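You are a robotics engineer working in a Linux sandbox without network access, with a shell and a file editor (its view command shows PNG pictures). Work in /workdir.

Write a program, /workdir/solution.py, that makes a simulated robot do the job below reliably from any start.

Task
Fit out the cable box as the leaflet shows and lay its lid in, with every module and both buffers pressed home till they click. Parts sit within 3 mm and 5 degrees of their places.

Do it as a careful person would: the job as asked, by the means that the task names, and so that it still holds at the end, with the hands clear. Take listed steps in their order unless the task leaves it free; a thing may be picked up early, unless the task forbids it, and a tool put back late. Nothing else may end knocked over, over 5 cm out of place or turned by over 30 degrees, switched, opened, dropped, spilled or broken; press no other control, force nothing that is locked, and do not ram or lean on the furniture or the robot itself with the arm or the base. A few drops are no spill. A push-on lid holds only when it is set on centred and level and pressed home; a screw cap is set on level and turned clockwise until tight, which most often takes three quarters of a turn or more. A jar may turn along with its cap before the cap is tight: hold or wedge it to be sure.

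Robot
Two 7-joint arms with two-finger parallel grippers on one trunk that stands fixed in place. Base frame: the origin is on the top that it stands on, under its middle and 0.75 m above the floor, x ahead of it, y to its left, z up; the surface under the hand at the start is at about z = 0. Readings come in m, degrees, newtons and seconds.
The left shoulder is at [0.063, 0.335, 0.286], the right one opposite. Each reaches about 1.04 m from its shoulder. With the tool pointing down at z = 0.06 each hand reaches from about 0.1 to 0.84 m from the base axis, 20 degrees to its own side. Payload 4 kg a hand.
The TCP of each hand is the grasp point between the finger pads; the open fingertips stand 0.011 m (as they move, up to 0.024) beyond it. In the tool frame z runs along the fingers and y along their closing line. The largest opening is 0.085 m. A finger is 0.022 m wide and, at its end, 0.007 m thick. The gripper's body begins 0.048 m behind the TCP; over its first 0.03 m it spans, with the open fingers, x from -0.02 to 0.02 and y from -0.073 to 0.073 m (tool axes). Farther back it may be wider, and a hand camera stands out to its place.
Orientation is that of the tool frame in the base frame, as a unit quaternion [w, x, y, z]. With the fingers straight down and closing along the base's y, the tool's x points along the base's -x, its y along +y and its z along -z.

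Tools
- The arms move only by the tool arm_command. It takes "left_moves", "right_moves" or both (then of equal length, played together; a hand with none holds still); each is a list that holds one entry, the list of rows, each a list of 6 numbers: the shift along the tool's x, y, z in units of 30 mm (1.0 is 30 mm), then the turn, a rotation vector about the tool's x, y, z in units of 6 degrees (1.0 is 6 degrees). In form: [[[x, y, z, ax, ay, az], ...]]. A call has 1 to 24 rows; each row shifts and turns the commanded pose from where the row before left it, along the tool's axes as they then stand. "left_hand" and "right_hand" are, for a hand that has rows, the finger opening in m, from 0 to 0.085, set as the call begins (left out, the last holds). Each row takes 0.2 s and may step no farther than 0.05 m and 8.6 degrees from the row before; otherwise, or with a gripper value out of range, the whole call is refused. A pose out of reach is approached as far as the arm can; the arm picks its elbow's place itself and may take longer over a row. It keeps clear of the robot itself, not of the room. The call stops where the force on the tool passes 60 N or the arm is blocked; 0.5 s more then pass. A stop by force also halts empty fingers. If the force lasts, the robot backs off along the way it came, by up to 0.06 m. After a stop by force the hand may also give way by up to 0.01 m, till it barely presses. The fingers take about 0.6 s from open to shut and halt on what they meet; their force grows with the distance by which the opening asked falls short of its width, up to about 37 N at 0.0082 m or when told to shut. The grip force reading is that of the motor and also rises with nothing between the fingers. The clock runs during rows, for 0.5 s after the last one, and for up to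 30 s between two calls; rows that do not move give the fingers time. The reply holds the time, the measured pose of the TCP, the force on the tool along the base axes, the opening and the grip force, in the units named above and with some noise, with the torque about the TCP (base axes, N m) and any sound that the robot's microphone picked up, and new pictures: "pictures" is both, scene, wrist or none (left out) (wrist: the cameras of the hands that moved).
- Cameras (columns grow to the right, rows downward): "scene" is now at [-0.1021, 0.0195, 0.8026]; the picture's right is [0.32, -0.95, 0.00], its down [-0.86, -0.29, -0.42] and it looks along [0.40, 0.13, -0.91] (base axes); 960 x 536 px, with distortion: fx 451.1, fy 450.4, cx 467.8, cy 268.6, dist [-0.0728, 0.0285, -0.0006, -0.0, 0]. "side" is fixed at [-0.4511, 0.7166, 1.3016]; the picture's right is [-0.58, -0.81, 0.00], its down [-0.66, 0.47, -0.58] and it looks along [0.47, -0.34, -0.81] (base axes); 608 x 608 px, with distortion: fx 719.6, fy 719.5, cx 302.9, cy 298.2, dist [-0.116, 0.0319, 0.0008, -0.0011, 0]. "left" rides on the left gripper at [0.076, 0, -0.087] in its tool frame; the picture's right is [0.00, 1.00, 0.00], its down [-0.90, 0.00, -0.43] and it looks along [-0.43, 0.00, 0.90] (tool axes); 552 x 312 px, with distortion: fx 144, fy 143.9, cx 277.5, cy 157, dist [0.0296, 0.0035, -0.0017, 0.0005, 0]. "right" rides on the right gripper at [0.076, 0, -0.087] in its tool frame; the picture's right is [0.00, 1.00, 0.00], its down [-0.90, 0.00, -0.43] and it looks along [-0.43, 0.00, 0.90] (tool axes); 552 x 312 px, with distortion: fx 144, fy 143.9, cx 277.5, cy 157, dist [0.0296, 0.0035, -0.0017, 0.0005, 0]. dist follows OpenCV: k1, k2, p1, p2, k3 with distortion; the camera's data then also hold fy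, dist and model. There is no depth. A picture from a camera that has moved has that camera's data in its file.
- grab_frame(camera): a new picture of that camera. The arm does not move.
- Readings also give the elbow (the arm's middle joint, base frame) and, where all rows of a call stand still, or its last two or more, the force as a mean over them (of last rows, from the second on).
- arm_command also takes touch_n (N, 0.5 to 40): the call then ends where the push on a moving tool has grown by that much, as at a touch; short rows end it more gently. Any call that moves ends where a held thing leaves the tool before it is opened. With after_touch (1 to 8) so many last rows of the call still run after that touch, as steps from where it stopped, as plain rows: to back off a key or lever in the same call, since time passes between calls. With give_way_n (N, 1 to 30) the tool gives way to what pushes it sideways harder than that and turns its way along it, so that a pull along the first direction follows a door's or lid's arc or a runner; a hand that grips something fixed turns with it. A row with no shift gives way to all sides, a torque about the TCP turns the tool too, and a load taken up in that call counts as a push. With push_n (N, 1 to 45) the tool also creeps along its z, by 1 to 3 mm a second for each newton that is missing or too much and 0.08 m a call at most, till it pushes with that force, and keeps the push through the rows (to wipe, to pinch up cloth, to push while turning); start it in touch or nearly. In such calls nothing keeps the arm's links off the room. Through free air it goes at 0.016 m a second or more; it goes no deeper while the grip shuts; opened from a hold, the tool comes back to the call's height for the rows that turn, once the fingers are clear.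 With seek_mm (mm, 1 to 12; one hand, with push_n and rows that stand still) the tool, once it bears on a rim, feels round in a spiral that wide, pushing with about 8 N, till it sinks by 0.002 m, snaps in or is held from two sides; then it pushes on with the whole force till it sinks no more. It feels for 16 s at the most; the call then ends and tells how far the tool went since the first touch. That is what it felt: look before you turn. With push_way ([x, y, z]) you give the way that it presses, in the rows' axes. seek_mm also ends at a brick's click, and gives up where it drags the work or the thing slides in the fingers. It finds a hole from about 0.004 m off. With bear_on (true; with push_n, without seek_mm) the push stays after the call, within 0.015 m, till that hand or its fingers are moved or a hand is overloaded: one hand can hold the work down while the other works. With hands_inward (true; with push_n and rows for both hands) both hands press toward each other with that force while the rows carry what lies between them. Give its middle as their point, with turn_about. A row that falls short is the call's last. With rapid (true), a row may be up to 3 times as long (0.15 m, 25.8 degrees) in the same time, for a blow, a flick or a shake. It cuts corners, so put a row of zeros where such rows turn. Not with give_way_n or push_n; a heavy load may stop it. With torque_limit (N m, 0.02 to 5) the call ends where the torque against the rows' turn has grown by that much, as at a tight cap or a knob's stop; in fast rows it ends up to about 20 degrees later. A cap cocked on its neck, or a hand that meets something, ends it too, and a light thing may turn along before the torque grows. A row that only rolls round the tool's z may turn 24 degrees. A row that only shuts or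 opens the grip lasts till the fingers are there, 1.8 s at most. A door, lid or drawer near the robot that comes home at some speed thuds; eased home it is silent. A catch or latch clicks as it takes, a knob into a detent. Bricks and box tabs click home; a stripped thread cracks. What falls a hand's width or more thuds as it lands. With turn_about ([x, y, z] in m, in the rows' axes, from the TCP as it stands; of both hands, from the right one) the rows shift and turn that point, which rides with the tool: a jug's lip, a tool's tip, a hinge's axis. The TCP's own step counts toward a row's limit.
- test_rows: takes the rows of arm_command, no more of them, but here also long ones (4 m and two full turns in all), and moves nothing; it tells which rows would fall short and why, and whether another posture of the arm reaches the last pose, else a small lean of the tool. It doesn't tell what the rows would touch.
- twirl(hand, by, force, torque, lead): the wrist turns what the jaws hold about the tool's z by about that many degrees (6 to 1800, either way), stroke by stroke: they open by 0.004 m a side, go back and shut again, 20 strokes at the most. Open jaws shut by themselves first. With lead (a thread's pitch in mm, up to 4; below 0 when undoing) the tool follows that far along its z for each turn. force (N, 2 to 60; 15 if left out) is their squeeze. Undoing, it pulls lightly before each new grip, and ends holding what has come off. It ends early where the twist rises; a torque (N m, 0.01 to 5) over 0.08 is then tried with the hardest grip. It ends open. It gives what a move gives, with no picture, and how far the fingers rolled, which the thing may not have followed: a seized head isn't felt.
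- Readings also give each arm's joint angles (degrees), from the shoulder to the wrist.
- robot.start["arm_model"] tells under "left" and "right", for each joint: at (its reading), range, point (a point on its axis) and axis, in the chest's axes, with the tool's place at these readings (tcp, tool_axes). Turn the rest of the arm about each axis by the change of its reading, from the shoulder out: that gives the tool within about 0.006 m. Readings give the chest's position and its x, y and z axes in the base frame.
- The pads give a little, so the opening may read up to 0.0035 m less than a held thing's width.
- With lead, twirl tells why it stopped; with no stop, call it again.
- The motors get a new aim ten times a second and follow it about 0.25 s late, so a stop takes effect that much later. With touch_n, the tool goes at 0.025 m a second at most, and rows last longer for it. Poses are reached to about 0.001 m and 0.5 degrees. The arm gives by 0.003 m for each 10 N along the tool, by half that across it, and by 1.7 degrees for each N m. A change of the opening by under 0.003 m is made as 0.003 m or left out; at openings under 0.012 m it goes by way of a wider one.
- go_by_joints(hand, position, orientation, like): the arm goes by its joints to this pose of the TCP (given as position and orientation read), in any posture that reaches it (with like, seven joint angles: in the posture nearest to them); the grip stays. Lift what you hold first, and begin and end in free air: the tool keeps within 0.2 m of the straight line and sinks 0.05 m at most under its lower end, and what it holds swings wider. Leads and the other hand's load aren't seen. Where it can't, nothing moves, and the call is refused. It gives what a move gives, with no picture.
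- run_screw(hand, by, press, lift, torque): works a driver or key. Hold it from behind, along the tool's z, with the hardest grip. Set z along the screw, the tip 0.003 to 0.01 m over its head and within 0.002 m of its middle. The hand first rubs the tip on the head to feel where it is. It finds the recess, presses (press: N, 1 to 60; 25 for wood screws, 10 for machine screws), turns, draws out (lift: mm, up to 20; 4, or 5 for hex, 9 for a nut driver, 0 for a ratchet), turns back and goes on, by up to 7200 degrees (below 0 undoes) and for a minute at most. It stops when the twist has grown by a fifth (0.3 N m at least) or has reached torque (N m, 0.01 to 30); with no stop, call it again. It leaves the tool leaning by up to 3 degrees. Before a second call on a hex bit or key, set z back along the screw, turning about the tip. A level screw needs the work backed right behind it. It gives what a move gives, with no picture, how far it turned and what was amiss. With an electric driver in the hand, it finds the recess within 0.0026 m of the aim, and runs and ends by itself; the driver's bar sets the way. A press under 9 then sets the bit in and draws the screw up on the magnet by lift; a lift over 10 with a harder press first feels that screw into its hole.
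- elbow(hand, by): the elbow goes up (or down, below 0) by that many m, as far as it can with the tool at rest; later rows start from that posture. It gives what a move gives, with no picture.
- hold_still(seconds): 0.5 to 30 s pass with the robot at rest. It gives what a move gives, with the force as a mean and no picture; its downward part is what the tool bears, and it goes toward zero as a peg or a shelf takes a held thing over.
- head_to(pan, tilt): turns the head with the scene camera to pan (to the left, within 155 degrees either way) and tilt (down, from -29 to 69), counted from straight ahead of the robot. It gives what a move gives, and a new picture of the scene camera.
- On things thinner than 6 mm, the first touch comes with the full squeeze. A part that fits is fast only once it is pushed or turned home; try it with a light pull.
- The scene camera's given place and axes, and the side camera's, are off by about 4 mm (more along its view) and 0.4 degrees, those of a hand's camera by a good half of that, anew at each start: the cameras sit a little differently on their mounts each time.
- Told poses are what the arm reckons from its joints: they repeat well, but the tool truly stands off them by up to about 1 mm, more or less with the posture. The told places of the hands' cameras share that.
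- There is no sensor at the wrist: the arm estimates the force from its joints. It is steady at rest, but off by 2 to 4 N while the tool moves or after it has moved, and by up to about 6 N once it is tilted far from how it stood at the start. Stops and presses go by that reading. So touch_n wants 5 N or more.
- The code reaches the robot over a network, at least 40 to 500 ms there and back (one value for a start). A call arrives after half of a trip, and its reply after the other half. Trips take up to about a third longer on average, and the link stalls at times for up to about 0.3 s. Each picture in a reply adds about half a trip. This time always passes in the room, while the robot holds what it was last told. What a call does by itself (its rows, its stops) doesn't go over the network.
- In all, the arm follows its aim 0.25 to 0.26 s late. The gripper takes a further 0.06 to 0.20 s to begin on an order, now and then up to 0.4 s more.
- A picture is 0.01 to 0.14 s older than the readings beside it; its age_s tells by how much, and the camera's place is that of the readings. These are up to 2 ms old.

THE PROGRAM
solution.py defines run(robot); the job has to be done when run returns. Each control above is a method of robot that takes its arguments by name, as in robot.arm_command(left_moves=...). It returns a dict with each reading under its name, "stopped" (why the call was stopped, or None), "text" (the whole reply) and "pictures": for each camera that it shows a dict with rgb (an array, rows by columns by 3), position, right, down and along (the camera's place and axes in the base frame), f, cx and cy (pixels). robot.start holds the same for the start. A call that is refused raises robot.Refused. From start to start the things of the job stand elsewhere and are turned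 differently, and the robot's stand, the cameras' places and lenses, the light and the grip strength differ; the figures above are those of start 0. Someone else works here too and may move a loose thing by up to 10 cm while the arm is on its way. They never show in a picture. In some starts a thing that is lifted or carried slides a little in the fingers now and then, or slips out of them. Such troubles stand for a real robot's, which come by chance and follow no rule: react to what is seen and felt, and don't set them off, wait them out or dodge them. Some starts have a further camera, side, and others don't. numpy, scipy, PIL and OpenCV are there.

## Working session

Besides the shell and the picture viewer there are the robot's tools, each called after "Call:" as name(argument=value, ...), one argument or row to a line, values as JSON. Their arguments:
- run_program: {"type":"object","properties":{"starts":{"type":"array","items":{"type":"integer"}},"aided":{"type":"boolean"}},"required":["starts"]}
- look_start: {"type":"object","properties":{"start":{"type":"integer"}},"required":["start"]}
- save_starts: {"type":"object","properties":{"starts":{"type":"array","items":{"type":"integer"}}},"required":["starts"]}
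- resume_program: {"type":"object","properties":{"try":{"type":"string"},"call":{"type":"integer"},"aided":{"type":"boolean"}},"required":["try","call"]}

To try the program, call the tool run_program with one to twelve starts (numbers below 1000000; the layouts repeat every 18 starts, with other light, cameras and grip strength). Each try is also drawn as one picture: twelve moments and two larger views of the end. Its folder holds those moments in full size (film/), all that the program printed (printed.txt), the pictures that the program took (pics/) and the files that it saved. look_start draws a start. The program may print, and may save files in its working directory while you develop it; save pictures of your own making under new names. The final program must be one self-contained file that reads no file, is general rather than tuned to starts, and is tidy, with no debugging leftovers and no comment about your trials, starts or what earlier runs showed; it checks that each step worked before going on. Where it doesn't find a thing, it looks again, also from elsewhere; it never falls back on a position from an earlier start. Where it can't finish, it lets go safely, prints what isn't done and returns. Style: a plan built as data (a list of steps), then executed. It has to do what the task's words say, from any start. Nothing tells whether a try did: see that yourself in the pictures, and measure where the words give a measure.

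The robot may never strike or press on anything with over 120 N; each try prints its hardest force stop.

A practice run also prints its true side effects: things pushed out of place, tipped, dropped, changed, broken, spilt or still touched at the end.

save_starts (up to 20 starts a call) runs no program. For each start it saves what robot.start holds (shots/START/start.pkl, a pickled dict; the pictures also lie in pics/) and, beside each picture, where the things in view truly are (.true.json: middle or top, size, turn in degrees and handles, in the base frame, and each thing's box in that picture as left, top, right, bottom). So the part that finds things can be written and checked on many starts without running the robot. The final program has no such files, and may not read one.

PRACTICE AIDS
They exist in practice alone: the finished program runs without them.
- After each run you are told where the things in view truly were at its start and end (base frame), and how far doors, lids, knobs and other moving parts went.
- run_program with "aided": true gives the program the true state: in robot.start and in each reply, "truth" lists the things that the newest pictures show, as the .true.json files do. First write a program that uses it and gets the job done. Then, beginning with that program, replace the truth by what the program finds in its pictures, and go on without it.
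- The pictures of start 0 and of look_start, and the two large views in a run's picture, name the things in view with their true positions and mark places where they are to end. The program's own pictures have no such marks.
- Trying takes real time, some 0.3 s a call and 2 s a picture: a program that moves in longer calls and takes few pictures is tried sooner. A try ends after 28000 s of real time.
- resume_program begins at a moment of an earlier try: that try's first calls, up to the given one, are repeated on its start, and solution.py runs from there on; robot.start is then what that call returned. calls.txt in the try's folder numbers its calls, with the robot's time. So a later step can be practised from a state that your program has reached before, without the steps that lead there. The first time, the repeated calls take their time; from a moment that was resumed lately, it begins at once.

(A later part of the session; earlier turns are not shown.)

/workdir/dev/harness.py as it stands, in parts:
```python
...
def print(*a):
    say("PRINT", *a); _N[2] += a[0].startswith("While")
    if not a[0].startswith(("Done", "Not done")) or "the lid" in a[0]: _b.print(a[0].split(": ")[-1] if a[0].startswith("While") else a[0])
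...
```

```bash
cd /workdir && cat src/60_survey.py; cat dev/lg.sh; cat dev/x_drop.py; cat dev/ctx.py; cat dev/harness.py
```

```text
# ---------------------------------------------------------------- where to look from

HAND_CAMERA = pose((0.076, 0, -0.087), np.transpose([(0, 1, 0), (-0.9026, 0, -0.4305), (-0.4305, 0, 0.9026)]))
SURVEY_HEIGHT = 0.17


def in_sight(tool, points, blinds):
    """Which points a hand's camera would show well, clear of its fingers."""
    camera = tool @ HAND_CAMERA
    x, y, z = within(camera, points).T
    shown = (np.abs(x) < 1.45 * z) & (y > -0.9 * z) & (y < 0.06 * z) & (x * x + y * y + z * z < 0.39 ** 2)
    shown[shown] = ~blinds.hide(camera[:3, 3], points[shown])
    return shown


def survey(body, earlier=(), around=None):
    """Views that cover the table, or its part around a point, above all where the earlier ones do not."""
    bench, blinds = body.bench, body.blinds()
    cells = bench.chart(0.025, 0.02).points(bench.height + 0.01).reshape(-1, 3)
    cells = cells[blinds.gaps(cells) > 0.012]
    if around is not None:
        cells = cells[np.linalg.norm((cells - around)[:, :2], axis=1) < 0.17]
    need = np.where(within(bench.leaflet, cells)[:, 1] < -0.06, 1.0, 0.3)
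    for view in earlier:
        shown = view.sees(cells) & (view.grain(cells) < 2.7 * MM) & ~blinds.hide(view.eye, cells)
        need[shown] *= 0.6
    tools = np.array([pose(point) @ turn(z=yaw) @ DOWN for yaw in range(0, 360, 45)
                      for point in bench.chart(0.09, 0.02).points(bench.height + SURVEY_HEIGHT).reshape(-1, 3)])
    stands = []
    for arm in body.free_arms():
        clearance = arm.clearance()
        postures, costs = clearance.postures(tools[:, None])
        usable = np.flatnonzero(costs < 1)
        stands += [(arm, postures[index], costs[index], in_sight(tools[index], cells, blinds))
                   for index in usable[clearance.of_hand(tools[usable]) > 0.035]]
    chosen, enough = [], 0.006 * need.sum()
    while stands and len(chosen) < (12 if around is None else 4):
        arm, posture, _, shown = max(stands, key=lambda stand: need[stand[3]].sum() * (1 - 0.4 * stand[2]))
        if need[shown].sum() <= enough:
            break
        need[shown] *= 0.2
        chosen.append((arm, posture))
        stands = [stand for stand in stands if stand[0] is not arm or np.abs(stand[1] - posture).max() > 20]
    views = []
    for arm in sorted(body.arms, key=lambda arm: arm.parked):
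        postures = sorted((posture for owner, posture in chosen if owner is arm), key=lambda posture: posture[0])
        for posture in postures:
            with suppress(Trouble):
                arm.travel(posture)
                views.append(arm.look())
    return views


def close_views(body, middle, radius, blinds, count=2):
    """Views from nearby of what lies round a point, each from another side."""
    options = np.array(list(itertools.product(range(0, 360, 30), (0, 20, -20, 45, -45), (0, 0.7, -0.7),
                                              np.array([0.135, 0.18, 0.24, 0.33]) + 0.55 * radius)))
    tools = np.array([pose(middle) @ turn(z=yaw) @ turn(y=lean) @ DOWN
                      @ pose(-carry(HAND_CAMERA, unit(np.array([aside, -0.15, 1])) * distance))
                      for yaw, lean, aside, distance in options])
    eyes = (tools @ HAND_CAMERA)[:, :3, 3]
    sights = unit(eyes - middle)
    hidden = np.mean([blinds.hide(middle + (spoke + (0, 0, 0.1)) * radius / 2, eyes) for spoke in spokes(6)], 0)
    faults = (10 * options[:, 3] + 0.6 * np.abs(options[:, 2]) + np.abs(options[:, 1]) / 90 + 6 * hidden
              + 3 * np.abs(sights[:, 2] - 0.87))
    stands = []
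    for arm in body.free_arms():
        clearance = arm.clearance()
        postures, costs = clearance.postures(tools[:, None])
        costs += faults + 0.7 * (not arm.other.parked) + np.abs(postures - arm.read("joint angles")).max(1) / 300
        usable = np.flatnonzero(np.isfinite(costs))
        stands += [(costs[index], sights[index], arm, postures[index])
                   for index in usable[clearance.of_hand(tools[usable]) > 1.2 * MARGIN]]
    views = []
    for _ in range(count + 2):
        if not stands or len(views) == count:
            break
        _, sight, arm, posture = min(stands, key=lambda stand: stand[0])
        stands = [(cost + 3 * ramp(other @ sight, 0.75, 1) + 0.5 * (owner is not arm), other, owner, angles)
                  for cost, other, owner, angles in stands]
        with suppress(Trouble):
            arm.travel(posture)
            views.append(arm.look())
    return views
#!/bin/bash
# lg.sh run from to  : compact log lines
sed -n "$2,$3p" /workdir/runs/$1/log.txt | sed -e "s/'//g" -e 's/ q \[[^]]*\]//' -e 's/stopped in row \([0-9]*\).*changed by.*/TOUCH r\1/' -e 's/\(left\|right\)_moves: /n/' -e 's/ cpu[0-9]*//' -e 's/, like: \[[^]]*\]//' -e 's/| yaw //g' -e 's/ tilt / /g' -e 's/^ *//' -e 's/ *$//' | grep -v "test_rows.*every row" | awk '/^view/{printf " v%s", $2; next} {printf "\n%s", $0}' | cut -c1-${4:-170}; echo
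_plan_drop = {}
_carry2 = Fitter.carry_out
def _carry_drop(self, step):
    rng = np.random.default_rng(abs(int(self.body.robot.start["pictures"]["scene"]["position"][0] * 1e4)) * 11 + _FULL.index(step))
    _plan_drop.clear()
    if rng.random() < 0.42: _plan_drop.update(share=min(1.0, rng.uniform(0, 1.15)))
    _carry2(self, step)
Fitter.carry_out = _carry_drop
def _follow_drop(self, goal):
    care = {"peril": self.body.bench.peril, "strays": 2} if self.held else {}
    route = self.clearance(other=self.other.solids()).route(self.read("joint angles"), goal, **care)
    left = _plan_drop.pop("share") * np.abs(np.diff(route, axis=0)).max(1).sum() if self.held and self.held.kind is not BOX and _plan_drop else np.inf
    for start, end in zip(route, route[1:]):
        size = np.abs(end - start).max()
        if left <= size + 1e-6:
            self.hop(start, start + (end - start) * left / size)
            part, self.held = self.held, None
            self.spread(self.opening + 0.004); self.spread(0); part.found = False; _N[2] -= 1
            say(" DROP", part.kind.name, P(part.place))
            raise Trouble("dropped on purpose")
        left -= size
        self.hop(start, end)
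Arm.follow = _follow_drop
_note2 = Scout.note
def _noted2(self, thing, guess, good=True):
    if not thing.found or not good or guess.play is FREE:
        m = carry(guess.place, thing.shape.middle)
        say(" est", (m * 1e3).round().tolist(), "truth", [(np.round(np.array(t["centre"]) * 1e3).tolist(), t["yaw"], t["tilt"]) for t in getattr(self.body, "truth", []) if thing.kind.name in t["name"] and "holder" not in t["name"] and "leaflet" not in t["name"] and (thing.kind is not LID or "buffer" not in t["name"])])
    return _note2(self, thing, guess, good)
Scout.note = _noted2
def print(*a):
    say("PRINT", *a); _N[2] += a[0].startswith("While")
    if (not a[0].startswith(("Done", "Not done")) or "the lid" in a[0]) and "purpose" not in a[0]: _b.print(a[0].split(": ")[-1] if a[0].startswith("While") else a[0])
from rec import *
import fake
cv2.setNumThreads(1)
def scene(run,V,n):
    m=V[n].meta; b=Bench(THINGS); b.height=m['height']; b.leaflet=m['leaflet']; b.mounts=V[n].mounts
    for t,(k,p,f) in zip(b.things,m['things']):
        t.fitted=f
        if p is not None: t.place,t.found=p,True
    return Body(fake.Fake(int(run.split('start')[1])%18),b)
import pickle as _pickle, time as _time, os as _os
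_LOG = open("log.txt", "w"); _T0 = _time.process_time(); _N = [0, 0, 0]; _W0 = _time.time()
class _Cap(BaseException): pass
import builtins as _b
def say(*a): _b.print(*a, file=_LOG, flush=True)
def P(T):
    if T is None: return "None"
    return "(%.1f %.1f %.1f | yaw %.1f tilt %.1f)" % (*T[:3, 3] * 1000, heading(T[:, 1]) - 90, np.degrees(np.arccos(np.clip(abs(T[2, 2]), -1, 1))))
_call = Body.call
def _logged(self, control, **kw):
    if _time.time() - _W0 > 2700 or _N[2] > 7: _b.print("DEV CAP"); raise _Cap()
    hand = kw.get("hand") or ("left" if "left_moves" in kw else "right")
    short = {k: (len(v[0]) if k.endswith("moves") else np.round(v, 3 if k != "like" else 0).tolist() if not isinstance(v, str) else v) for k, v in kw.items() if k not in ("position", "orientation")}
    try: r = _call(self, control, **kw)
    except Trouble as e:
        say("   c", control, short, "REFUSED", e); raise
    _N[0] += 1
    if r.get("truth"): self.truth = r["truth"]
    extra = [l for l in r["text"].split("\n") if l.startswith("heard")]
    if "left_position" in r:
        a = self.arms[HANDS.index(hand)]
        say("   c%d t%.0f cpu%.0f" % (_N[0], r["t"], _time.process_time() - _T0), control[:3], short, P(a.tool), "q", a.read("joint angles").round().astype(int).tolist(), "F", r[hand + "_ft_force"], "w%.1f" % (r[hand + "_grip_width"] * 1000), extra or "", (r["stopped"] or "")[:150], [l for l in r["text"].split("\n") if "sank" in l or "felt" in l or "spiral" in l] if "seek_mm" in kw else "")
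    else: say("   c%d" % _N[0], control, short, r["text"][:200] if control == "test_rows" else "")
    return r
Body.call = _logged
_views = Body.views
def _kept(self, reply):
    vs = _views(self, reply)
    for v in vs:
        v.number = _N[1]; _N[1] += 1
        meta = dict(tools={a.name: a.tool for a in self.arms}, openings={a.name: a.opening for a in self.arms}, call=_N[0], height=self.bench.height, leaflet=self.bench.leaflet,
                    things=[(t.kind.name, t.place if t.found else None, t.fitted) for t in self.bench.things], truth=reply.get("truth"), holds={a.name: (a.held.kind.name, a.hold) for a in self.arms if a.held})
        with open("views.pkl", "ab") as f: _pickle.dump(({**{k: x for k, x in v.__dict__.items()}, "mounts": dict(v.mounts), "robot": v.robot.parts}, meta), f)
        say("   view", v.number, v.camera)
    return vs
Body.views = _kept
_note = Scout.note
def _noted(self, thing, guess, good=True):
    say(" note", thing.kind.name, P(guess.place), "sup %.2f shown %.0f score %.2f" % (guess.support, guess.shown, guess.score), "ok" if good else "REJECTED")
    return _note(self, thing, guess, good)
Scout.note = _noted
_cal = Scout.calibrate
def _calibrated(self, lift=0.0):
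    _cal(self, lift); say(" cal h %.1f" % (self.bench.height * 1000), {c: np.r_[m[:3, 3] * 1000, twist(pose(), m)].round(2).tolist() for c, m in self.bench.mounts.items() if c in HANDS})
Scout.calibrate = _calibrated
cv2.setNumThreads(1)
_next = next_move
def next_move(body, thing, seat, entry):
    t = _time.process_time(); take, give, place = _next(body, thing, seat, entry)
    if take is None:
        say(" move", thing.kind.name, "NONE", "%.1fs" % (_time.process_time() - t)); return take, give, place
    say(" move", thing.kind.name, take.arm.name, "SEAT" if place is seat else "via " + P(place), "take %.1f %s op%.0f" % (take.cost, P(take.stroke[-1]), take.opening * 1e3), "give %.1f %s op%.0f" % (give.cost, P(give.stroke[-1]), give.opening * 1e3), "%.1fs" % (_time.process_time() - t))
    return take, give, place
_bshift = box_shift
def box_shift(body, steps, origin):
    t = _time.process_time(); take, place = _bshift(body, steps, origin)
    say(" boxshift", P(place), "%.1fs" % (_time.process_time() - t)); return take, place
_wout = way_out
def way_out(body, thing):
    t = _time.process_time(); take, place = _wout(body, thing)
    say(" wayout", P(thing.place), P(place), "%.1fs" % (_time.process_time() - t)); return take, place
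_misfit = misfit
def misfit(part, seat):
    m = _misfit(part, seat)
    if m[0] < .03: say(" misfit", part.kind.name, "aside %.1f high %.1f askew %.1f" % (m[0] * 1e3, m[1] * 1e3, m[2]))
    return m
_study = Scout.study_hold
def _studied(self, arm, views, sw):
    _study(self, arm, views, sw); n = inverse(arm.grasp.tool); m = arm.held.shape.middle
    say(" hold", ((carry(arm.hold, m) - carry(n, m)) * 1e3).round(1), (n[:3, :3] @ twist(n, arm.hold)).round(1))
Scout.study_hold = _studied
_enter = Fitter.enter
def _entered(self, arm, way, step, sw):
    r = _enter(self, arm, way, step, sw); say(" entered", r, (within(self.seat(step), arm.held.place[:3, 3]) * 1e3).round(1)); return r
Fitter.enter = _entered
_ptop = Fitter.press_top
def _topped(self, thing, place, forces):
    r = _ptop(self, thing, place, forces); say(" top", thing.kind.name, "%.1f" % (r * 1e3)); return r
Fitter.press_top = _topped
_prepare = Fitter.prepare
def _prepared(self):
    _prepare(self); b = self.bench
    _pickle.dump(([(x.kind.name, x.place if x.found else None) for x in b.things], dict(b.mounts), b.height, b.leaflet), open('stock.pkl', 'wb'))
Fitter.prepare = _prepared
_FULL = list(PLAN)
_carry = Fitter.carry_out
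def _carried(self, step):
    b = self.bench; say("STEP", step.words, "call", _N[0])
    _pickle.dump(([(x.place, x.found, x.fitted) for x in b.things], dict(b.mounts), b.height, b.leaflet, _N[0]), open('state%d.pkl' % _FULL.index(step), 'wb'))
    _carry(self, step)
Fitter.carry_out = _carried
import builtins as _b
def print(*a):
    say("PRINT", *a); _N[2] += a[0].startswith("While")
    if not a[0].startswith(("Done", "Not done")) or "the lid" in a[0]: _b.print(a[0].split(": ")[-1] if a[0].startswith("While") else a[0])
_run = run
def run(robot):
    try: _run(robot)
    except _Cap: pass
```

```bash
cd /workdir && for r in 80 82 83 84; do echo "== $r"; grep -n "STEP\|DROP\|PRINT While" runs/036_start$r/log.txt | cut -c1-170; done; ls runs/036_start80 runs/036_start80/film
```

```text
== 80
126:STEP click the switch into bay 1 call 68
176:STEP click a socket into bay 2 call 98
224:STEP click a socket into bay 3 call 126
253: DROP socket (166.9 55.5 53.6 | yaw -89.9 tilt 0.2)
254:PRINT While trying to click a socket into bay 3: dropped on purpose.
338:STEP click the charger into bay 4 call 200
393:STEP click the data module into bay 5 call 235
421: DROP data module (343.0 -388.8 73.6 | yaw 54.9 tilt 0.2)
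422:PRINT While trying to click the data module into bay 5: dropped on purpose.
675:PRINT While trying to click the data module into bay 5: the data module is not to be found.
935:PRINT While trying to click the data module into bay 5: the data module is not to be found.
1215:PRINT While trying to click the data module into bay 5: the data module is not to be found.
1477:PRINT While trying to click the data module into bay 5: the data module is not to be found.
1745:PRINT While trying to click the data module into bay 5: the data module is not to be found.
2008:PRINT While trying to click the data module into bay 5: the data module is not to be found.
2291:PRINT While trying to click the data module into bay 5: the data module is not to be found.
== 82
172:STEP click the switch into bay 1 call 102
224:STEP click a socket into bay 2 call 134
250: DROP socket (392.8 -265.6 63.7 | yaw -110.5 tilt 1.0)
251:PRINT While trying to click a socket into bay 2: dropped on purpose.
485:PRINT While trying to click a socket into bay 2: the socket is not where it was.
514:PRINT While trying to click a socket into bay 2: the fingers did not close on the socket as they should.
539:PRINT While trying to click a socket into bay 2: the fingers did not close on the socket as they should.
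766:PRINT While trying to click a socket into bay 2: the box is not where it was.
870:STEP click a socket into bay 3 call 547
894: DROP socket (369.0 -276.5 72.6 | yaw -217.2 tilt 0.9)
895:PRINT While trying to click a socket into bay 3: dropped on purpose.
1027:STEP click the charger into bay 4 call 653
1076:STEP click the data module into bay 5 call 682
1125:STEP slide a grommet into the left notch call 711
1190:STEP slide a grommet into the right notch call 750
1214: DROP grommet (336.2 -308.5 98.0 | yaw -20.9 tilt 0.5)
1215:PRINT While trying to slide a grommet into the right notch: dropped on purpose.
1275:PRINT While trying to slide a grommet into the right notch: the fingers did not come down by the grommet as they should.
1293:PRINT While trying to slide a grommet into the right notch: the fingers did not come down by the grommet as they should.
1315:PRINT While trying to slide a grommet into the right notch: the fingers did not come down by the grommet as they should.
1337:PRINT While trying to slide a grommet into the right notch: the fingers did not come down by the grommet as they should.
== 83
161:STEP click the switch into bay 1 call 95
189: DROP switch (577.1 -282.0 62.8 | yaw -49.0 tilt 0.1)
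190:PRINT While trying to click the switch into bay 1: dropped on purpose.
324:STEP click a socket into bay 2 call 208
355: DROP socket (345.9 -203.2 67.0 | yaw -148.4 tilt 0.2)
356:PRINT While trying to click a socket into bay 2: dropped on purpose.
482:STEP click a socket into bay 3 call 316
534:STEP click the charger into bay 4 call 348
561: DROP charger (274.9 -239.4 74.3 | yaw -59.3 tilt 0.1)
562:PRINT While trying to click the charger into bay 4: dropped on purpose.
649:PRINT While trying to click the charger into bay 4: the fingers did not close on the charger as they should.
675:PRINT While trying to click the charger into bay 4: the fingers did not close on the charger as they should.
703:PRINT While trying to click the charger into bay 4: the fingers did not close on the charger as they should.
729:PRINT While trying to click the charger into bay 4: the fingers did not close on the charger as they should.
753:PRINT While trying to click the charger into bay 4: the fingers did not close on the charger as they should.
778:PRINT While trying to click the charger into bay 4: the fingers did not close on the charger as they should.
806:PRINT While trying to click the charger into bay 4: the fingers did not close on the charger as they should.
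832:PRINT While trying to click the charger into bay 4: the left arm was stopped on its way: stopped (left hand): the arm was blocked; the commanded pose is now the measu
== 84
115:STEP click the switch into bay 1 call 61
139: DROP switch (450.0 -560.6 54.3 | yaw -80.9 tilt 4.4)
140:PRINT While trying to click the switch into bay 1: dropped on purpose.
218:STEP click a socket into bay 2 call 124
302:STEP click a socket into bay 3 call 172
327: DROP socket (292.4 -282.5 82.9 | yaw -142.3 tilt 0.2)
328:PRINT While trying to click a socket into bay 3: dropped on purpose.
453:STEP click the charger into bay 4 call 272
482: DROP charger (410.0 -438.8 67.5 | yaw -232.1 tilt 0.1)
483:PRINT While trying to click the charger into bay 4: dropped on purpose.
560:STEP click the data module into bay 5 call 339
608:STEP slide a grommet into the left notch call 367
664:STEP slide a grommet into the right notch call 398
734:STEP set the frame on the box call 442
801:STEP click a buffer into the left hole call 480
831: DROP buffer (264.2 -143.9 65.1 | yaw -90.2 tilt 90.0)
832:PRINT While trying to click a buffer into the left hole: dropped on purpose.
975:PRINT While trying to click a buffer into the left hole: the left arm would fall short.
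998:STEP click a buffer into the right hole call 616
1032: DROP buffer (402.8 -219.7 98.8 | yaw -216.5 tilt 0.1)
1033:PRINT While trying to click a buffer into the right hole: dropped on purpose.
1318:PRINT While trying to click a buffer into the right hole: the buffer is not to be found.
1614:PRINT While trying to click a buffer into the right hole: the buffer is not to be found.
1714:PRINT While trying to click a buffer into the right hole: something is in the way of the buffer.
runs/036_start80:
calls.txt
film
film.png
log.txt
pics
printed.txt
solution.py
state0.pkl
state1.pkl
state2.pkl
state3.pkl
state4.pkl
stock.pkl
views.pkl

runs/036_start80/film:
00_0s.png
01_72s.png
02_322s.png
03_616s.png
04_1017s.png
05_1381s.png
06_1881s.png
07_2313s.png
08_2641s.png
09_2913s.png
10_3371s.png
11_3698s.png
```

```bash
cd /workdir && grep -n "note\| est\|PRINT" runs/036_start80/log.txt | awk -F: '$1>420 && $1<680' | cut -c1-200 | head -50; sed -n 423,450p runs/036_start80/log.txt | grep view; cat dev/show.py | head -30
```

```text
422:PRINT While trying to click the data module into bay 5: dropped on purpose.
451: note box (292.1 -133.7 -4.2 | yaw -88.6 tilt 0.0) sup 0.88 shown 1941 score 0.00 ok
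459: est [351.0, -362.0, 18.0] truth [([353.0, -359.0, 18.0], -109.0, 83)]
460: note data module (346.1 -377.5 18.1 | yaw 70.8 tilt 90.0) sup 0.58 shown 179 score 0.41 REJECTED
469: est [-6.0, -272.0, 18.0] truth [([353.0, -359.0, 18.0], -109.0, 83)]
470: note data module (10.5 -269.4 18.1 | yaw -127.4 tilt 90.0) sup 0.15 shown 158 score 0.11 REJECTED
478: note box (292.0 -133.5 -4.2 | yaw -88.5 tilt 0.0) sup 0.94 shown 653 score 0.00 ok
479: est [369.0, -268.0, 12.0] truth [([353.0, -359.0, 18.0], -109.0, 83)]
480: note data module (385.2 -267.4 11.6 | yaw -85.2 tilt 89.1) sup 0.39 shown 123 score 0.25 REJECTED
489: note box (291.9 -133.8 -4.2 | yaw -88.5 tilt 0.0) sup 0.92 shown 402 score 0.00 ok
490: est [382.0, -266.0, 48.0] truth [([353.0, -359.0, 18.0], -109.0, 83)]
491: note data module (381.3 -264.1 64.6 | yaw 89.2 tilt 6.4) sup 0.32 shown 159 score 0.23 REJECTED
546: note box (291.9 -133.8 -4.2 | yaw -88.5 tilt 0.0) sup 0.89 shown 1700 score 0.00 ok
554: est [351.0, -363.0, 18.0] truth [([353.0, -359.0, 18.0], -109.0, 83)]
555: note data module (346.5 -378.4 18.1 | yaw -196.9 tilt 90.0) sup 0.54 shown 185 score 0.37 REJECTED
565: est [142.0, 346.0, 18.0] truth [([353.0, -359.0, 18.0], -109.0, 83)]
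566: note data module (144.3 329.9 18.1 | yaw -216.5 tilt 90.0) sup 0.15 shown 187 score 0.11 REJECTED
574: est [247.0, 48.0, 12.0] truth [([353.0, -359.0, 18.0], -109.0, 83)]
575: note data module (247.0 48.5 -4.2 | yaw 87.9 tilt 0.0) sup 0.22 shown 141 score 0.21 REJECTED
584: est [452.0, -474.0, 18.0] truth [([353.0, -359.0, 18.0], -109.0, 83)]
585: note data module (468.5 -474.6 18.1 | yaw -1.1 tilt 90.0) sup 0.20 shown 158 score 0.18 REJECTED
640: note box (291.8 -133.6 -4.2 | yaw -88.5 tilt 0.0) sup 0.91 shown 1940 score 0.00 ok
647: est [352.0, -361.0, 18.0] truth [([353.0, -359.0, 18.0], -109.0, 83)]
648: note data module (345.4 -376.3 18.1 | yaw -202.7 tilt 90.0) sup 0.44 shown 180 score 0.31 REJECTED
655: est [352.0, -361.0, 18.0] truth [([353.0, -359.0, 18.0], -109.0, 83)]
656: note data module (345.9 -376.3 18.1 | yaw -112.2 tilt 90.0) sup 0.44 shown 180 score 0.31 REJECTED
664: est [352.0, -362.0, 18.0] truth [([353.0, -359.0, 18.0], -109.0, 83)]
665: note data module (346.2 -377.6 18.1 | yaw 70.3 tilt 90.0) sup 0.56 shown 171 score 0.40 REJECTED
673: est [248.0, 87.0, 12.0] truth [([353.0, -359.0, 18.0], -109.0, 83)]
674: note data module (248.4 87.3 -4.2 | yaw -263.4 tilt 0.0) sup 0.16 shown 125 score 0.13 REJECTED
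675:PRINT While trying to click the data module into bay 5: the data module is not to be found.
   view 63 right
   view 64 right
   view 65 right
   view 66 right
   view 67 left
   view 68 left
   view 69 left
   view 70 scene
   view 71 side
# show.py run kindname v1,v2.. [r z] [overlay 0/1] ; several groups separated by '/'
from rec import *
import sys
ims=[]
for g in ' '.join(sys.argv[2:]).split('/'):
    a=g.split(); ns=[int(x) for x in a[2].split(',')]; V=load(a[0],upto=max(ns)+1); r,z=(int(a[3]),int(a[4])) if len(a)>3 else (25,6)
    name,_,k=a[1].partition(':'); name=name.replace('_',' ')
    for n in ns:
        v=V[n]; ts=[p for kk,p,f in v.meta['things'] if kk==name]
        if name=='all': ims.append(draw(v,[(KINDS[kk].shape,p) for kk,p,f in v.meta['things']] if len(a)>5 else [],z)); continue
        p=ts[int(k or 0)] if name[0].isalpha() else pose(np.array(eval(name))/1000)
        sh=KINDS[name].shape if name[0].isalpha() else None
        ims.append(draw(v,[(sh,p)] if len(a)>5 else [],z,carry(p,sh.middle) if sh else p[:3,3],r))
vis.sheet(ims,int(sys.argv[1]),'a.png')
```

```bash
cd /workdir && cat src/25_shapes.py
```

```text
# ---------------------------------------------------------------- shapes of the parts

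EDGE_STEP = 3 * MM
DOWN = turn(y=180)
ALONG_X, ALONG_Y, ALONG_Z = turn(z=90), turn(), turn(x=90)


def line(start, end, bulge=(0, 0, 0)):
    """Samples of an edge, each a point, a direction and, on a round wall, the wall's normal."""
    way = np.subtract(end, start)
    count = max(1, round(np.linalg.norm(way) / EDGE_STEP))
    return [(start + way * (index + 0.5) / count, unit(way), bulge) for index in range(count)]


def loop(points):
    return [sample for start, end in zip(points, np.roll(points, -1, 0)) for sample in line(start, end)]


def oblong(x, y, z):
    (left, front), (right, back) = extent(x, y)
    return loop([(left, front, z * MM), (right, front, z * MM), (right, back, z * MM), (left, back, z * MM)])


def spokes(count):
    return spins(np.array([0, 0, 1]), np.arange(count) * 2 * np.pi / count)[:, :, 0]


def ring(radius, z, x=0, y=0):
    return [((spoke * radius + (x, y, z)) * MM, np.cross((0, 0, 1), spoke), (0, 0, 0))
            for spoke in spokes(max(8, round(2 * np.pi * radius * MM / EDGE_STEP)))]


def barrel(radius, z):
    walls = [line((spoke * radius + (0, 0, z[0])) * MM, (spoke * radius + (0, 0, z[1])) * MM, spoke)
             for spoke in spokes(24)]
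    return sum(walls, ring(radius, z[0]) + ring(radius, z[1]))


def rims(solids):
    """Samples of the outer edges of a union of boxes."""
    samples = []
    for place, half, _ in solids.parts:
        for first, second in itertools.combinations(CORNERS, 2):
            if (first != second).sum() == 1:
                edge = line(carry(place, first * half), carry(place, second * half))
                around = (CORNERS * (first == second)) @ place[:3, :3].T * 0.2 * MM
                inside = solids.gaps(np.array(edge)[:, :1] + around) < 0
                samples += itertools.compress(edge, inside.sum(1) == 2)
    return samples


@dataclass(eq=False)
class Grasp:
    """The tool's pose in a part's frame. A light grasp squeezes little and reaches as far down as the table allows."""
    tool: np.ndarray
    width: float
    cost: float
    spares: tuple
    light: bool = False

    @property
    def squeeze(self):
        """By how much the opening asked falls short of the part's width."""
        return 3.2 * MM if self.light else self.width


def fingertip(opening):
    """How far the fingertips stand beyond the TCP."""
    return np.sqrt(0.05715 ** 2 - (opening / 2 - 0.0055) ** 2) - 0.033


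@cache
def hand_solids(opening):
    """The gripper and its camera in the tool frame."""
    half, tip = opening / 2 / MM, fingertip(opening) / MM
    joint, knee = np.array([0, half + 26, tip - 51]), np.array([0, 55 + half / 5.3, -60 - half / 1.7])
    finger = (block(11, (half, half + 7), (tip - 37, tip)) + block(7.5, (half + 1, half + 13), (tip - 37, tip - 6.5), 1)
              + block(14, (half, half + 26), (tip - 54, tip - 37), 4)
              + rod((joint + (6, 0, 0)) * MM, (knee + (6, 0, 0)) * MM, 9 * MM).paired("x"))
    return (finger.paired("y") + block(21, 56, (-102, -47), 15) + rod((0, 0, -0.12), (0, 0, -0.31), 0.046)
            + block((-56, -28), 22, (-120, -78), 8) + block((36, 103), 22, (-119, -75), 20)
            + block((28, 80), 48, (-168, -135), 12))


def pinches(point, closing, width, holds, leans=range(-165, 181, 15), spares=(20, 12, 7), cost=0, light=False):
    """Grasps round a point. A hold tells how far the fingertips reach past it, and how far they lie beside it;
    a spare by how much wider the fingers may open."""
    frame = pose(np.array(point) * MM) @ closing
    return [Grasp(frame @ turn(y=lean) @ DOWN @ turn(z=flip) @ shift(beside * MM, 0, past * MM - fingertip(width * MM)),
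                  width * MM, rank, spares, light)
            for rank, (past, beside) in enumerate(holds, cost) for lean in leans for flip in (0, 180)]


def pokes(point, closing=ALONG_Y, width=0):
    """Poses of the fingertips just over a point on a part's top, from which to press on it."""
    return pinches(point, closing, width, [(-8, 0)], range(-30, 31, 15), (0,))


class Shape:
    """A rigid part. Its x runs along the box, its y to the box's back and its z up from its foot."""

    def __init__(self, solids, edges, grasps=(), rests=(), symmetry=1, presses=()):
        self.solids, self.edges, self.presses = solids, np.array(edges, float), presses
        self.corners = solids.corners()
        self.middle = (self.corners.min(0) + self.corners.max(0)) / 2
        self.radius = np.linalg.norm(self.corners - self.middle, axis=1).max()
        self.likes = [turn(z=360 * index / symmetry) for index in range(symmetry)]
        self.rests = [self.laid(rest) for rest in rests]
        lying = np.reshape([rest @ like for rest in self.rests for like in self.likes], (-1, 4, 4))
        self.grasps = [grasp for grasp in grasps if hand_solids(grasp.width).bottoms(lying @ grasp.tool).max() > 0]

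    def laid(self, attitude):
        """The pose in which the part, turned like this, lies on a table with its middle over the origin."""
        x, y, _ = attitude[:3, :3] @ self.middle
        return pose((-x, -y, -(self.edges[:, 0] @ attitude[2, :3]).min()), attitude[:3, :3])

    def showing(self, eye, edges):
        """Which of the edge samples show from an eye that is given in the part's frame."""
        grazing = np.abs((unit(edges[:, 0] - eye) * edges[:, 2]).sum(1)) < np.sin(np.pi / 24)
        return grazing & ~self.solids.hide(eye, edges[:, 0])

    @cached_property
    def sketch(self):
        """A few edge samples, directions all round, and which samples show from each direction."""
        edges = self.edges[np.random.default_rng(0).permutation(len(self.edges))[:180]]
        sights = unit(np.array([way for way in itertools.product(range(-4, 5), repeat=3) if 4 in np.abs(way)]))
        return edges, sights, np.array([self.showing(self.middle + sight * (0.2 + self.radius), edges)
                                        for sight in sights])


UPRIGHT, OVERTURNED = turn(), turn(y=180)
ANY_FACE = (UPRIGHT, turn(y=90), turn(x=90), OVERTURNED)


def box_shape():
    walls = (block(160, 62.5, (0, 3)) + block(160, (59.5, 62.5), (3, 58)).paired("y")
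             + (block((157, 160), 59.5, (3, 32)) + block((157, 160), (15, 59.5), (32, 58)).paired("y")).paired("x"))
    webs = joined(block(x, (-6.6, 30.6), (3, 24)) for x in ((20.9, 34.1), (75.9, 89.1), (130.9, 140)))
    solids = walls + webs.paired("x") + block(140, (-14, -6.6), (3, 24)) + block(140, (30.6, 38), (3, 24))
    grasps = [grasp for y in (-61, 61) for grasp in pinches((0, y, 45), ALONG_Y, 3, [(15, 0)], range(-45, 46, 15))]
    return Shape(solids, rims(solids) + oblong(30, (-50, -30), 4), grasps, [UPRIGHT])


def frame_shape():
    rails = (block(152, (-70.3, -52.6), (15, 18)) + block(152, (51.8, 70.3), (15, 18))
             + block(160, (61.4, 70.3), (18, 22)) + block(165, (64, 67), (0, 15)).paired("y"))
    end = (block((152, 167.6), 70.3, (15, 18)) + block((160, 167.6), (-41.6, 70.3), (18, 22))
           + block((152, 167.6), (-70.3, -41.6), (18, 22)) + block((162, 165), (22, 64), (0, 15)).paired("y")
           + block((120.3, 149), (-55, -25.3), (0, 5.7)))
    solids = rails + end.paired("x")
    grasps = [grasp for y, cost in ((61.2, 0), (-61.4, 4))
              for grasp in pinches((0, y, 18), ALONG_Y, 17.5, [(14, 0), (8, 0)], range(-45, 46, 15), cost=cost)]
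    return Shape(solids, rims(solids) + ring(3, 5.7, -130, -35) + ring(3, 5.7, 130, -35), grasps, [UPRIGHT], 1,
                 pokes((0, 71, 22)))


def lid_shape():
    solids = block(159, 50.5, (0, 3)) + block(35, 3, (3, 18))
    grasps = pinches((0, 0, 12), ALONG_Y, 6.5, [(7, 0), (3.5, 0), (1, 0), (-1, 0)], range(-45, 46, 15))
    return Shape(solids, rims(solids), grasps, [UPRIGHT], 2, pokes((0, 0, 18)))


def module_shape(span):
    """A module, which is pressed with the fingers so far apart."""
    solids = block(20.3, 18.3, (0, 17)) + block(22.3, 22.3, (17, 33))
    grasps = (pinches((0, 0, 27), ALONG_Y, 45, [(7, 0), (3, 0)]) + pinches((0, 0, 27), ALONG_X, 45, [(7, 0), (3, 0)])
              + pinches((0, 0, 5), ALONG_Y, 36.6, [(4, 0)], range(135, 226, 15))
              + pinches((0, 0, 5), ALONG_X, 40.6, [(4, 0)], range(135, 226, 15))
              + pinches((0, 0, 16.5), ALONG_Z, 33, [(-8, 0)], cost=3))
    presses = pokes((0, 0, 33), ALONG_X, span) + pokes((0, 0, 33)) * (not span)
    return Shape(solids, rims(solids), grasps, ANY_FACE, 2, presses)


def grommet_shape():
    """A grommet, which bows and springs away if it is pinched across its width by only one of its plates."""
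    solids = block((1.75, 5.8), 18.9, (0, 30)).paired("x") + block(1.75, 14.6, (4, 30))
    grasps = (pinches((0, 0, 22), ALONG_X, 12, [(7, 0), (3, 0)])
              + pinches((0, 0, 8), ALONG_X, 12, [(7, 0)], range(135, 226, 15))
              + pinches((0, 0, 15), ALONG_Y, 38, [(4.5, 0)], spares=(9,), cost=4, light=True)
              + pinches((0, 0, 15), ALONG_Z, 29.7, [(4.5, 0), (1.5, 0), (-1, 0), (-4.5, 0)], spares=(9,), light=True))
    return Shape(solids, rims(solids), grasps, ANY_FACE, 2, pokes((0, 0, 30), ALONG_X))


def grommet_contrasts():
    """Pairs of a paler and a darker point: on the ring of each face, and across the groove in the foot."""
    rings = [[(x, 9.3 * y, 16.3 + 9.3 * z), (x, 9.3 * y, 13.3 + 9.3 * z)] for x in (-5.8, 5.8) for y, z, _ in spokes(24)]
    groove = [[(x, y, 0), (0, y, 0)] for x in (-3.8, 3.8) for y in range(-12, 13, 3)]
    return np.array(rings + groove) * MM


BUFFER_DRUMS = ((2.75, (0, 6.3)), (6.4, (6.3, 18)))


def buffer_shape():
    grasps = (pinches((0, 0, 13.8), ALONG_Y, 12.5, [(2, 6)], [30])
              + pinches((0, 0, 12), ALONG_Y, 12.5, [(4.5, 0), (3, 6), (3, -6)], range(45, 181, 15))
              + pinches((0, 0, 9), ALONG_Z, 18, [(4.5, 0), (3, 7), (3, -7)], [90], cost=2))
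    for skew, middle, width in ((22, 12, 16), (72, 9, 19.5)):
        for closing in (turn(x=skew), turn(x=-skew)):
            grasps += pinches((0, 0, middle), closing, width, [(4.5, 0), (3, 6), (3, -6)], range(45, 136, 15), cost=4)
    return Shape(joined(drum(*size) for size in BUFFER_DRUMS), sum((barrel(*size) for size in BUFFER_DRUMS), []),
                 grasps, [turn(y=90), OVERTURNED], 24, pokes((0, 0, 18)))


def holder_shape():
    solids = block(45, 18, (0, 12))
    return Shape(solids, rims(solids), rests=[UPRIGHT, turn(x=90)], symmetry=2)


@dataclass(eq=False)
class Kind:
    name: str
    shape: Shape
    colour: str = None
    marks: list = ()
    twin: np.ndarray = None


MODULE, QUARTER = module_shape(0), turn(z=90)
BOX = Kind("box", box_shape())
FRAME = Kind("frame", frame_shape())
LID = Kind("lid", lid_shape())
SWITCH = Kind("switch", module_shape(22), "red", oblong(10, 15.5, 33), QUARTER)
SOCKET = Kind("socket", MODULE, "black", oblong(2, (15.7, 19.7), 33) + oblong(2, (-19.7, -15.7), 33), QUARTER)
CHARGER = Kind("charger", MODULE, "blue", oblong(7, (5.2, 11.2), 33) + oblong(7, (-11.2, -5.2), 33), QUARTER)
DATA = Kind("data module", MODULE, "white", oblong(6.5, 5.25, 33), QUARTER)
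GROMMET = Kind("grommet", grommet_shape(), "black", grommet_contrasts(), raised(OVERTURNED, 30 * MM))
BUFFER = Kind("buffer", buffer_shape(), "pale")
HOLDER = Kind("buffer holder", holder_shape(), "wood")
```

```bash
cd /workdir && grep -h " est" runs/036_start8[0-5]/log.txt | python3 -c "
import sys,re
seen=set()
for l in sys.stdin:
    t=l.split('truth')[1].strip()
    for e in eval(t):
        k=(tuple(e[0]),e[1],e[2])
        if k not in seen and e[2] not in (0,):
            seen.add(k); print(k,end=' ')
"; grep -n "note\| est\|PRINT\|move" runs/036_start83/log.txt | awk -F: '$1>560 && $1<680' | grep -v "moves" | cut -c1-200 | head -30
```

```text
((285.0, 60.0, 2.0), -67.0, 91) ((176.0, -140.0, 2.0), 120.0, 91) ((353.0, -359.0, 18.0), -109.0, 83) ((164.0, 310.0, -1.0), -163.0, 91) ((284.0, 376.0, 1.0), 44.0, 180) ((353.0, 203.0, -1.0), -68.0, 91) ((109.0, -57.0, -3.0), 119.0, 91) ((161.0, -279.0, -3.0), -26.0, 91) ((140.0, -191.0, -3.0), -151.0, 91) ((362.0, -265.0, 29.0), -134.0, 74) ((362.0, -266.0, 28.0), -141.0, 74) ((333.0, -248.0, 31.0), -103.0, 180) ((319.0, -273.0, 25.0), -129.0, 31) ((344.0, -289.0, 13.0), 140.0, 90) ((56.0, -187.0, -2.0), -126.0, 91) ((41.0, 80.0, -2.0), -118.0, 91) ((-15.0, -184.0, -2.0), -28.0, 91) ((332.0, -208.0, 26.0), 46.0, 34) ((352.0, -216.0, 32.0), -139.0, 180) ((350.0, -222.0, 32.0), -140.0, 180) ((352.0, -225.0, 33.0), -142.0, 179) ((-35.0, -69.0, -1.0), -122.0, 91) ((79.0, -247.0, -1.0), 91.0, 91) ((293.0, -284.0, 30.0), -143.0, 11) ((272.0, -110.0, -1.0), 139.0, 91) ((434.0, -255.0, 4.0), -113.0, 91) ((266.0, -275.0, 5.0), 71.0, 91) ((102.0, -114.0, 5.0), 124.0, 91) 562:PRINT While trying to click the charger into bay 4: dropped on purpose.
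591: note box (257.4 -128.1 -8.6 | yaw -56.1 tilt 0.0) sup 0.84 shown 2554 score 0.00 ok
598: note box (257.3 -127.7 -8.6 | yaw -56.2 tilt 0.0) sup 0.85 shown 908 score 0.00 ok
599: est [352.0, -216.0, 32.0] truth [([352.0, -216.0, 32.0], -139.0, 180)]
600: note charger (351.9 -216.0 48.8 | yaw 40.7 tilt 1.3) sup 0.86 shown 140 score 0.65 ok
607: note box (256.9 -127.4 -8.6 | yaw -56.2 tilt 0.0) sup 0.88 shown 802 score 0.00 ok
608: note charger (352.0 -216.0 48.8 | yaw 40.7 tilt 1.3) sup 0.85 shown 127 score 0.62 ok
609: move charger NONE 0.6s
631: note box (258.0 -127.5 -8.6 | yaw -56.2 tilt 0.0) sup 0.75 shown 635 score 0.00 ok
632: est [350.0, -223.0, 32.0] truth [([350.0, -222.0, 32.0], -140.0, 180)]
633: note charger (350.3 -222.2 48.3 | yaw 39.6 tilt 1.9) sup 0.72 shown 170 score 0.55 ok
634: move charger left via (-146.2 120.1 13.7 | yaw 0.0 tilt 90.0) take 2.0 (344.4 -227.2 34.2 | yaw 39.6 tilt 28.2) op65 give 3.3 (-131.8 120.1 21.0 | yaw -180.0 tilt 60.0) op65 28.2s
641: note charger (350.2 -221.1 48.3 | yaw 39.8 tilt 1.9) sup 0.85 shown 88 score 0.00 ok
649:PRINT While trying to click the charger into bay 4: the fingers did not close on the charger as they should.
656: note box (256.9 -127.5 -8.6 | yaw -55.9 tilt 0.0) sup 0.82 shown 658 score 0.00 ok
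657: est [352.0, -224.0, 33.0] truth [([352.0, -225.0, 33.0], -142.0, 179)]
658: note charger (352.5 -224.4 49.1 | yaw 36.6 tilt 1.4) sup 0.85 shown 191 score 0.67 ok
659: move charger left via (-146.2 120.1 13.7 | yaw 0.0 tilt 90.0) take 2.8 (363.1 -216.7 57.4 | yaw 36.6 tilt 44.4) op57 give 1.4 (-154.4 120.1 27.0 | yaw 0.0 tilt 45.0) op57 25.8s
667: note charger (352.8 -224.0 49.1 | yaw 36.7 tilt 1.4) sup 0.75 shown 25 score 0.00 ok
675:PRINT While trying to click the charger into bay 4: the fingers did not close on the charger as they should.
```

```bash
cd /workdir && dev/lg.sh 036_start83 634 705 200; dev/lg.sh 036_start83 806 840 200;  cd dev && python show.py 3 036_start83 charger $(sed -n 650,668p ../runs/036_start83/log.txt | grep view | awk '{print $2}' | paste -sd,) 70 3 1
```

```text
move charger left via (-146.2 120.1 13.7 0.0 90.0) take 2.0 (344.4 -227.2 34.2 39.6 28.2) op65 give 3.3 (-131.8 120.1 21.0 -180.0 60.0) op65 28.2s
c414 t1095 arm {n1, left_hand: 0.065} (337.5 -240.4 100.0 -120.0 19.9) F [-1.1, 0.8, 0.3] w65.6
c415 t1097 go_ {hand: left} (337.2 -239.6 139.9 -120.0 19.8) F [0.0, 0.2, -2.2] w65.6
c416 t1106 go_ {hand: left} (344.2 -227.9 99.9 39.7 28.0) F [1.6, 1.1, -0.4] w65.6
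c418 t1107 arm {n1, pictures: wrist} (344.2 -227.8 99.9 39.7 28.0) F [1.6, 1.2, -0.3] w65.6 v98
note charger (350.2 -221.1 48.3 39.8 1.9) sup 0.85 shown 88 score 0.00 ok
c419 t1108 arm {n1} (344.2 -225.4 100.8 39.7 28.5) F [1.8, -0.1, -0.7] w65.6
c420 t1111 arm {n13, touch_n: 6} (344.7 -225.7 39.5 39.8 28.1) F [1.2, -0.2, 1.2] w65.6
c421 t1112 arm {n2, touch_n: 6} (344.0 -226.7 34.9 39.8 28.1) F [1.6, -1.2, 0.6] w65.6
c422 t1118 arm {n1, left_hand: 0.0} (347.5 -231.3 37.1 38.0 28.0) F [8.7, -8.1, 0.0] w50.4
c423 t1120 arm {n1, left_hand: 0.065} (347.7 -231.5 37.0 38.2 27.8) F [0.7, -0.2, -0.4] w65.6
c424 t1121 arm {n1} (344.3 -226.6 37.4 39.6 28.2) F [2.4, -0.6, -1.1] w65.6
c425 t1123 arm {n6} (344.2 -227.1 100.3 39.8 28.1) F [1.9, 0.3, 0.2] w65.6
PRINT While trying to click the charger into bay 4: the fingers did not close on the charger as they should.
c426 t1126 go_ {hand: left} (349.9 -190.8 93.0 89.8 0.2) F [-0.3, 0.2, -1.2] w65.6
c427 t1126 arm {n1, pictures: wrist} (350.1 -190.8 93.3 89.8 0.2) F [0.1, -0.2, -0.9] w65.6 v99
c428 t1131 go_ {hand: left} (358.0 -221.7 99.8 0.2 20.0) F [1.2, -0.3, -0.7] w65.6
c429 t1132 arm {n1, pictures: wrist} (358.2 -221.5 99.3 0.2 20.0) F [0.7, -0.2, -0.5] w65.6 v100
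note box (256.9 -127.5 -8.6 -55.9 0.0) sup 0.82 shown 658 score 0.00 ok
est [352.0, -224.0, 33.0] truth [([352.0, -225.0, 33.0], -142.0, 179)]
note charger (352.5 -224.4 49.1 36.6 1.4) sup 0.85 shown 191 score 0.67 ok
move charger left via (-146.2 120.1 13.7 0.0 90.0) take 2.8 (363.1 -216.7 57.4 36.6 44.4) op57 give 1.4 (-154.4 120.1 27.0 0.0 45.0) op57 25.8s
c430 t1159 arm {n1, left_hand: 0.057} (358.2 -221.5 99.3 0.2 20.0) F [0.7, -0.3, -0.6] w56.4
c431 t1161 go_ {hand: left} (358.0 -222.2 139.6 0.2 20.0) F [-0.8, -0.5, 0.0] w56.4
c432 t1163 go_ {hand: left} (341.4 -181.9 85.6 20.8 11.7) F [0.6, 0.2, 0.2] w56.4
c433 t1166 go_ {hand: left} (363.3 -216.9 123.9 36.6 44.4) F [-0.5, 1.0, -1.1] w56.4
c435 t1167 arm {n1, pictures: wrist} (363.0 -216.9 123.9 36.6 44.4) F [-0.6, 0.9, -1.1] w56.4 v101
note charger (352.8 -224.0 49.1 36.7 1.4) sup 0.75 shown 25 score 0.00 ok
c436 t1168 arm {n1} (363.8 -216.2 123.1 36.6 44.5) F [-1.0, 0.3, 1.1] w56.4
c437 t1171 arm {n12, touch_n: 6} (363.5 -215.8 62.8 36.5 44.4) F [-0.1, 0.0, 1.4] w56.4
c438 t1172 arm {n2, touch_n: 6} (363.8 -216.2 57.8 37.0 44.5) F [0.7, 0.9, 1.8] w56.4
c439 t1178 arm {n1, left_hand: 0.0} (368.6 -219.4 59.0 36.1 44.4) F [10.0, -8.8, -2.0] w44.0
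c440 t1180 arm {n1, left_hand: 0.057} (368.8 -219.6 59.3 36.0 44.3) F [-0.7, 0.7, 1.2] w56.8
c441 t1181 arm {n1} (364.0 -216.4 61.2 36.6 44.4) F [1.0, 1.2, 0.7] w56.8
c442 t1183 arm {n6} (362.8 -217.6 123.9 36.7 44.5) F [-0.1, 1.6, 0.3] w56.8
PRINT While trying to click the charger into bay 4: the fingers did not close on the charger as they should.
c443 t1184 go_ {hand: left} (362.4 -217.6 164.4 36.7 44.4) F [-0.7, 1.3, -1.5] w56.8
c444 t1188 go_ {hand: left} (368.0 -196.8 93.7 60.1 0.3) F [0.5, -0.1, -1.2] w56.8
c445 t1189 arm {n1, pictures: wrist} (368.0 -196.6 93.5 60.0 0.2) F [0.5, -0.1, -1.2] w56.8 v102
c446 t1193 go_ {hand: left} (410.1 -145.9 106.6 -239.7 0.2) F [-0.5, -0.6, -0.9] w56.8
c447 t1194 go_ {hand: left} (409.1 -145.3 66.6 -239.7 0.2) F [-1.0, 1.0, 0.5] w56.8
c448 t1195 arm {n1, pictures: wrist} (409.5 -145.7 67.0 -239.7 0.2) F [-0.9, 0.5, 0.6] w56.8 v103
note box (256.8 -127.7 -8.6 -56.1 0.0) sup 0.86 shown 906 score 0.00 ok
note charger (352.4 -224.7 49.1 33.6 1.4) sup 0.77 shown 158 score 0.59 ok
move charger right via (-113.2 120.1 13.7 -180.0 90.0) take 2.4 (363.5 -217.6 57.4 -146.4 44.4) op57 give 1.7 (-104.9 120.1 27.0 0.0 45.0) op57 26.4s
c449 t1223 arm {n1, right_hand: 0.057} (188.6 -328.5 1277.3 -142.6 28.1) F [-0.5, -2.8, 0.0] w56.8
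c450 t1225 go_ {hand: left} (461.1 -283.6 724.9 -238.3 76.2) F [0.6, -1.5, -0.4] w56.8
c451 t1228 go_ {hand: left} (124.2 216.1 1276.4 -234.3 27.9) F [2.8, 4.1, 1.4] w56.8
c452 t1231 go_ {hand: right} (728.6 -192.1 590.8 -178.4 53.9) F [-0.4, -2.2, 0.4] w56.8
c453 t1234 go_ {hand: right} (362.6 -217.6 123.1 -146.4 44.4) F [1.2, -1.2, -2.2] w56.8
c455 t1235 arm {n1, pictures: wrist} (363.3 -217.4 123.5 -146.6 44.3) F [1.5, -0.9, -2.0] w56.8 v104
note charger (354.3 -224.1 49.1 33.5 1.4) sup 0.83 shown 49 score 0.00 ok
c456 t1236 arm {n1} (365.2 -217.0 123.2 -146.6 44.3) F [1.5, -1.0, -1.7] w56.8
c457 t1239 arm {n12, touch_n: 6} (365.3 -217.2 63.3 -146.2 44.4) F [2.7, -0.7, -1.9] w56.8
c458 t1240 arm {n2, touch_n: 6} (365.4 -217.1 57.4 -146.2 44.4) F [1.4, -0.8, -2.4] w56.8
c459 t1246 arm {n1, right_hand: 0.0} (368.5 -220.1 58.3 -146.1 44.1) F [7.6, -8.0, -1.6] w43.6
c460 t1248 arm {n1, right_hand: 0.057} (368.5 -220.2 58.3 -146.0 44.0) F [1.3, -2.4, -3.0] w56.8
c461 t1248 arm {n1} (365.5 -216.6 62.6 -146.2 44.2) F [1.5, -1.7, -2.0] w56.8
c462 t1250 arm {n6} (363.6 -217.3 123.3 -146.6 44.5) F [1.9, -1.9, -2.5] w56.8
PRINT While trying to click the charger into bay 4: the fingers did not close on the charger as they should.
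c463 t1253 go_ {hand: right} (347.2 -227.6 100.5 -150.0 20.2) F [0.7, -2.1, -1.5] w56.8
c464 t1254 arm {n1, pictures: wrist} (347.3 -227.6 100.4 -150.0 20.2) F [0.7, -2.1, -1.3] w56.8


PRINT While trying to click the charger into bay 4: the fingers did not close on the charger as they should.
c534 t1528 go_ {hand: right} (345.6 -227.9 99.8 -150.1 20.1) F [1.4, -1.7, -1.0] w57.2
c535 t1529 arm {n1, pictures: wrist} (345.6 -227.9 99.8 -150.0 20.1) F [1.4, -1.7, -1.1] w57.2 v117
c536 t1532 go_ {hand: right} (356.8 -230.7 100.3 -60.0 20.1) F [0.3, -3.4, -0.3] w57.2
c537 t1533 arm {n1, pictures: wrist} (356.7 -230.8 100.2 -60.0 20.1) F [0.3, -3.5, -0.3] w57.2 v118
note box (257.4 -127.8 -8.6 -56.0 0.0) sup 0.91 shown 690 score 0.00 ok
note charger (353.6 -225.2 49.1 34.7 1.4) sup 0.75 shown 169 score 0.60 ok
move charger left via (-146.2 120.1 13.7 0.0 90.0) take 2.5 (347.5 -229.0 34.6 34.7 30.7) op65 give 3.3 (-131.8 120.1 21.0 -180.0 60.0) op65 33.4s
c538 t1565 arm {n1, left_hand: 0.065} (123.8 218.0 1276.9 -234.3 28.1) F [4.6, 5.5, 3.0] w65.6
c539 t1569 go_ {hand: right} (619.1 -1.3 651.5 -116.5 72.7) F [-2.0, -2.2, -0.4] w57.2
c540 t1572 go_ {hand: right} (170.2 -264.5 1276.6 -196.2 28.2) F [-0.3, -3.1, -0.8] w57.2
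c541 t1575 go_ {hand: left} (393.4 -338.2 711.1 -257.2 70.3) F [1.1, 1.0, 0.4] w65.6
c542 t1577 go_ {hand: left} (347.3 -228.3 100.5 34.6 30.8) F [2.2, 0.4, 1.4] w65.6
c544 t1578 arm {n1, pictures: wrist} (347.5 -228.6 100.5 34.7 30.7) F [2.5, 0.7, 1.2] w65.6 v119
note charger (352.6 -224.6 49.1 34.7 1.4) sup 0.91 shown 96 score 0.00 ok
c545 t1580 arm {n1} (346.7 -229.5 100.6 34.7 30.7) F [2.7, 1.8, 0.4] w65.6
c546 t1583 arm {n13, touch_n: 6} (346.3 -227.1 40.5 34.6 30.8) F [3.3, 1.3, 1.4] w65.6
c547 t1584 arm {n3, touch_n: 6} (346.3 -228.4 34.5 34.7 30.7) F [2.5, 0.8, 1.0] w65.6
c548 t1590 arm {n1, left_hand: 0.0} (347.8 -231.6 35.5 34.5 30.4) F [5.3, -3.1, 0.9] w47.6
c549 t1591 arm {n1} (347.8 -231.6 35.6 34.5 30.4) F [7.6, -5.4, -7.9] w47.6
c550 t1593 arm {n6} (345.1 -221.9 86.2 35.0 30.9) F [2.1, 1.3, -18.3] w51.6
c551 t1600 go_ {hand: left} (330.0 -139.4 141.3 -249.4 25.9) F [5.6, -0.4, -13.2] w41.3  stopped (left hand): the arm was blocked; the commanded pose is now the measured one
PRINT While trying to click the charger into bay 4: the left arm was stopped on its way: stopped (left hand): the arm was blocked; the commanded pose is now the measured one.
```

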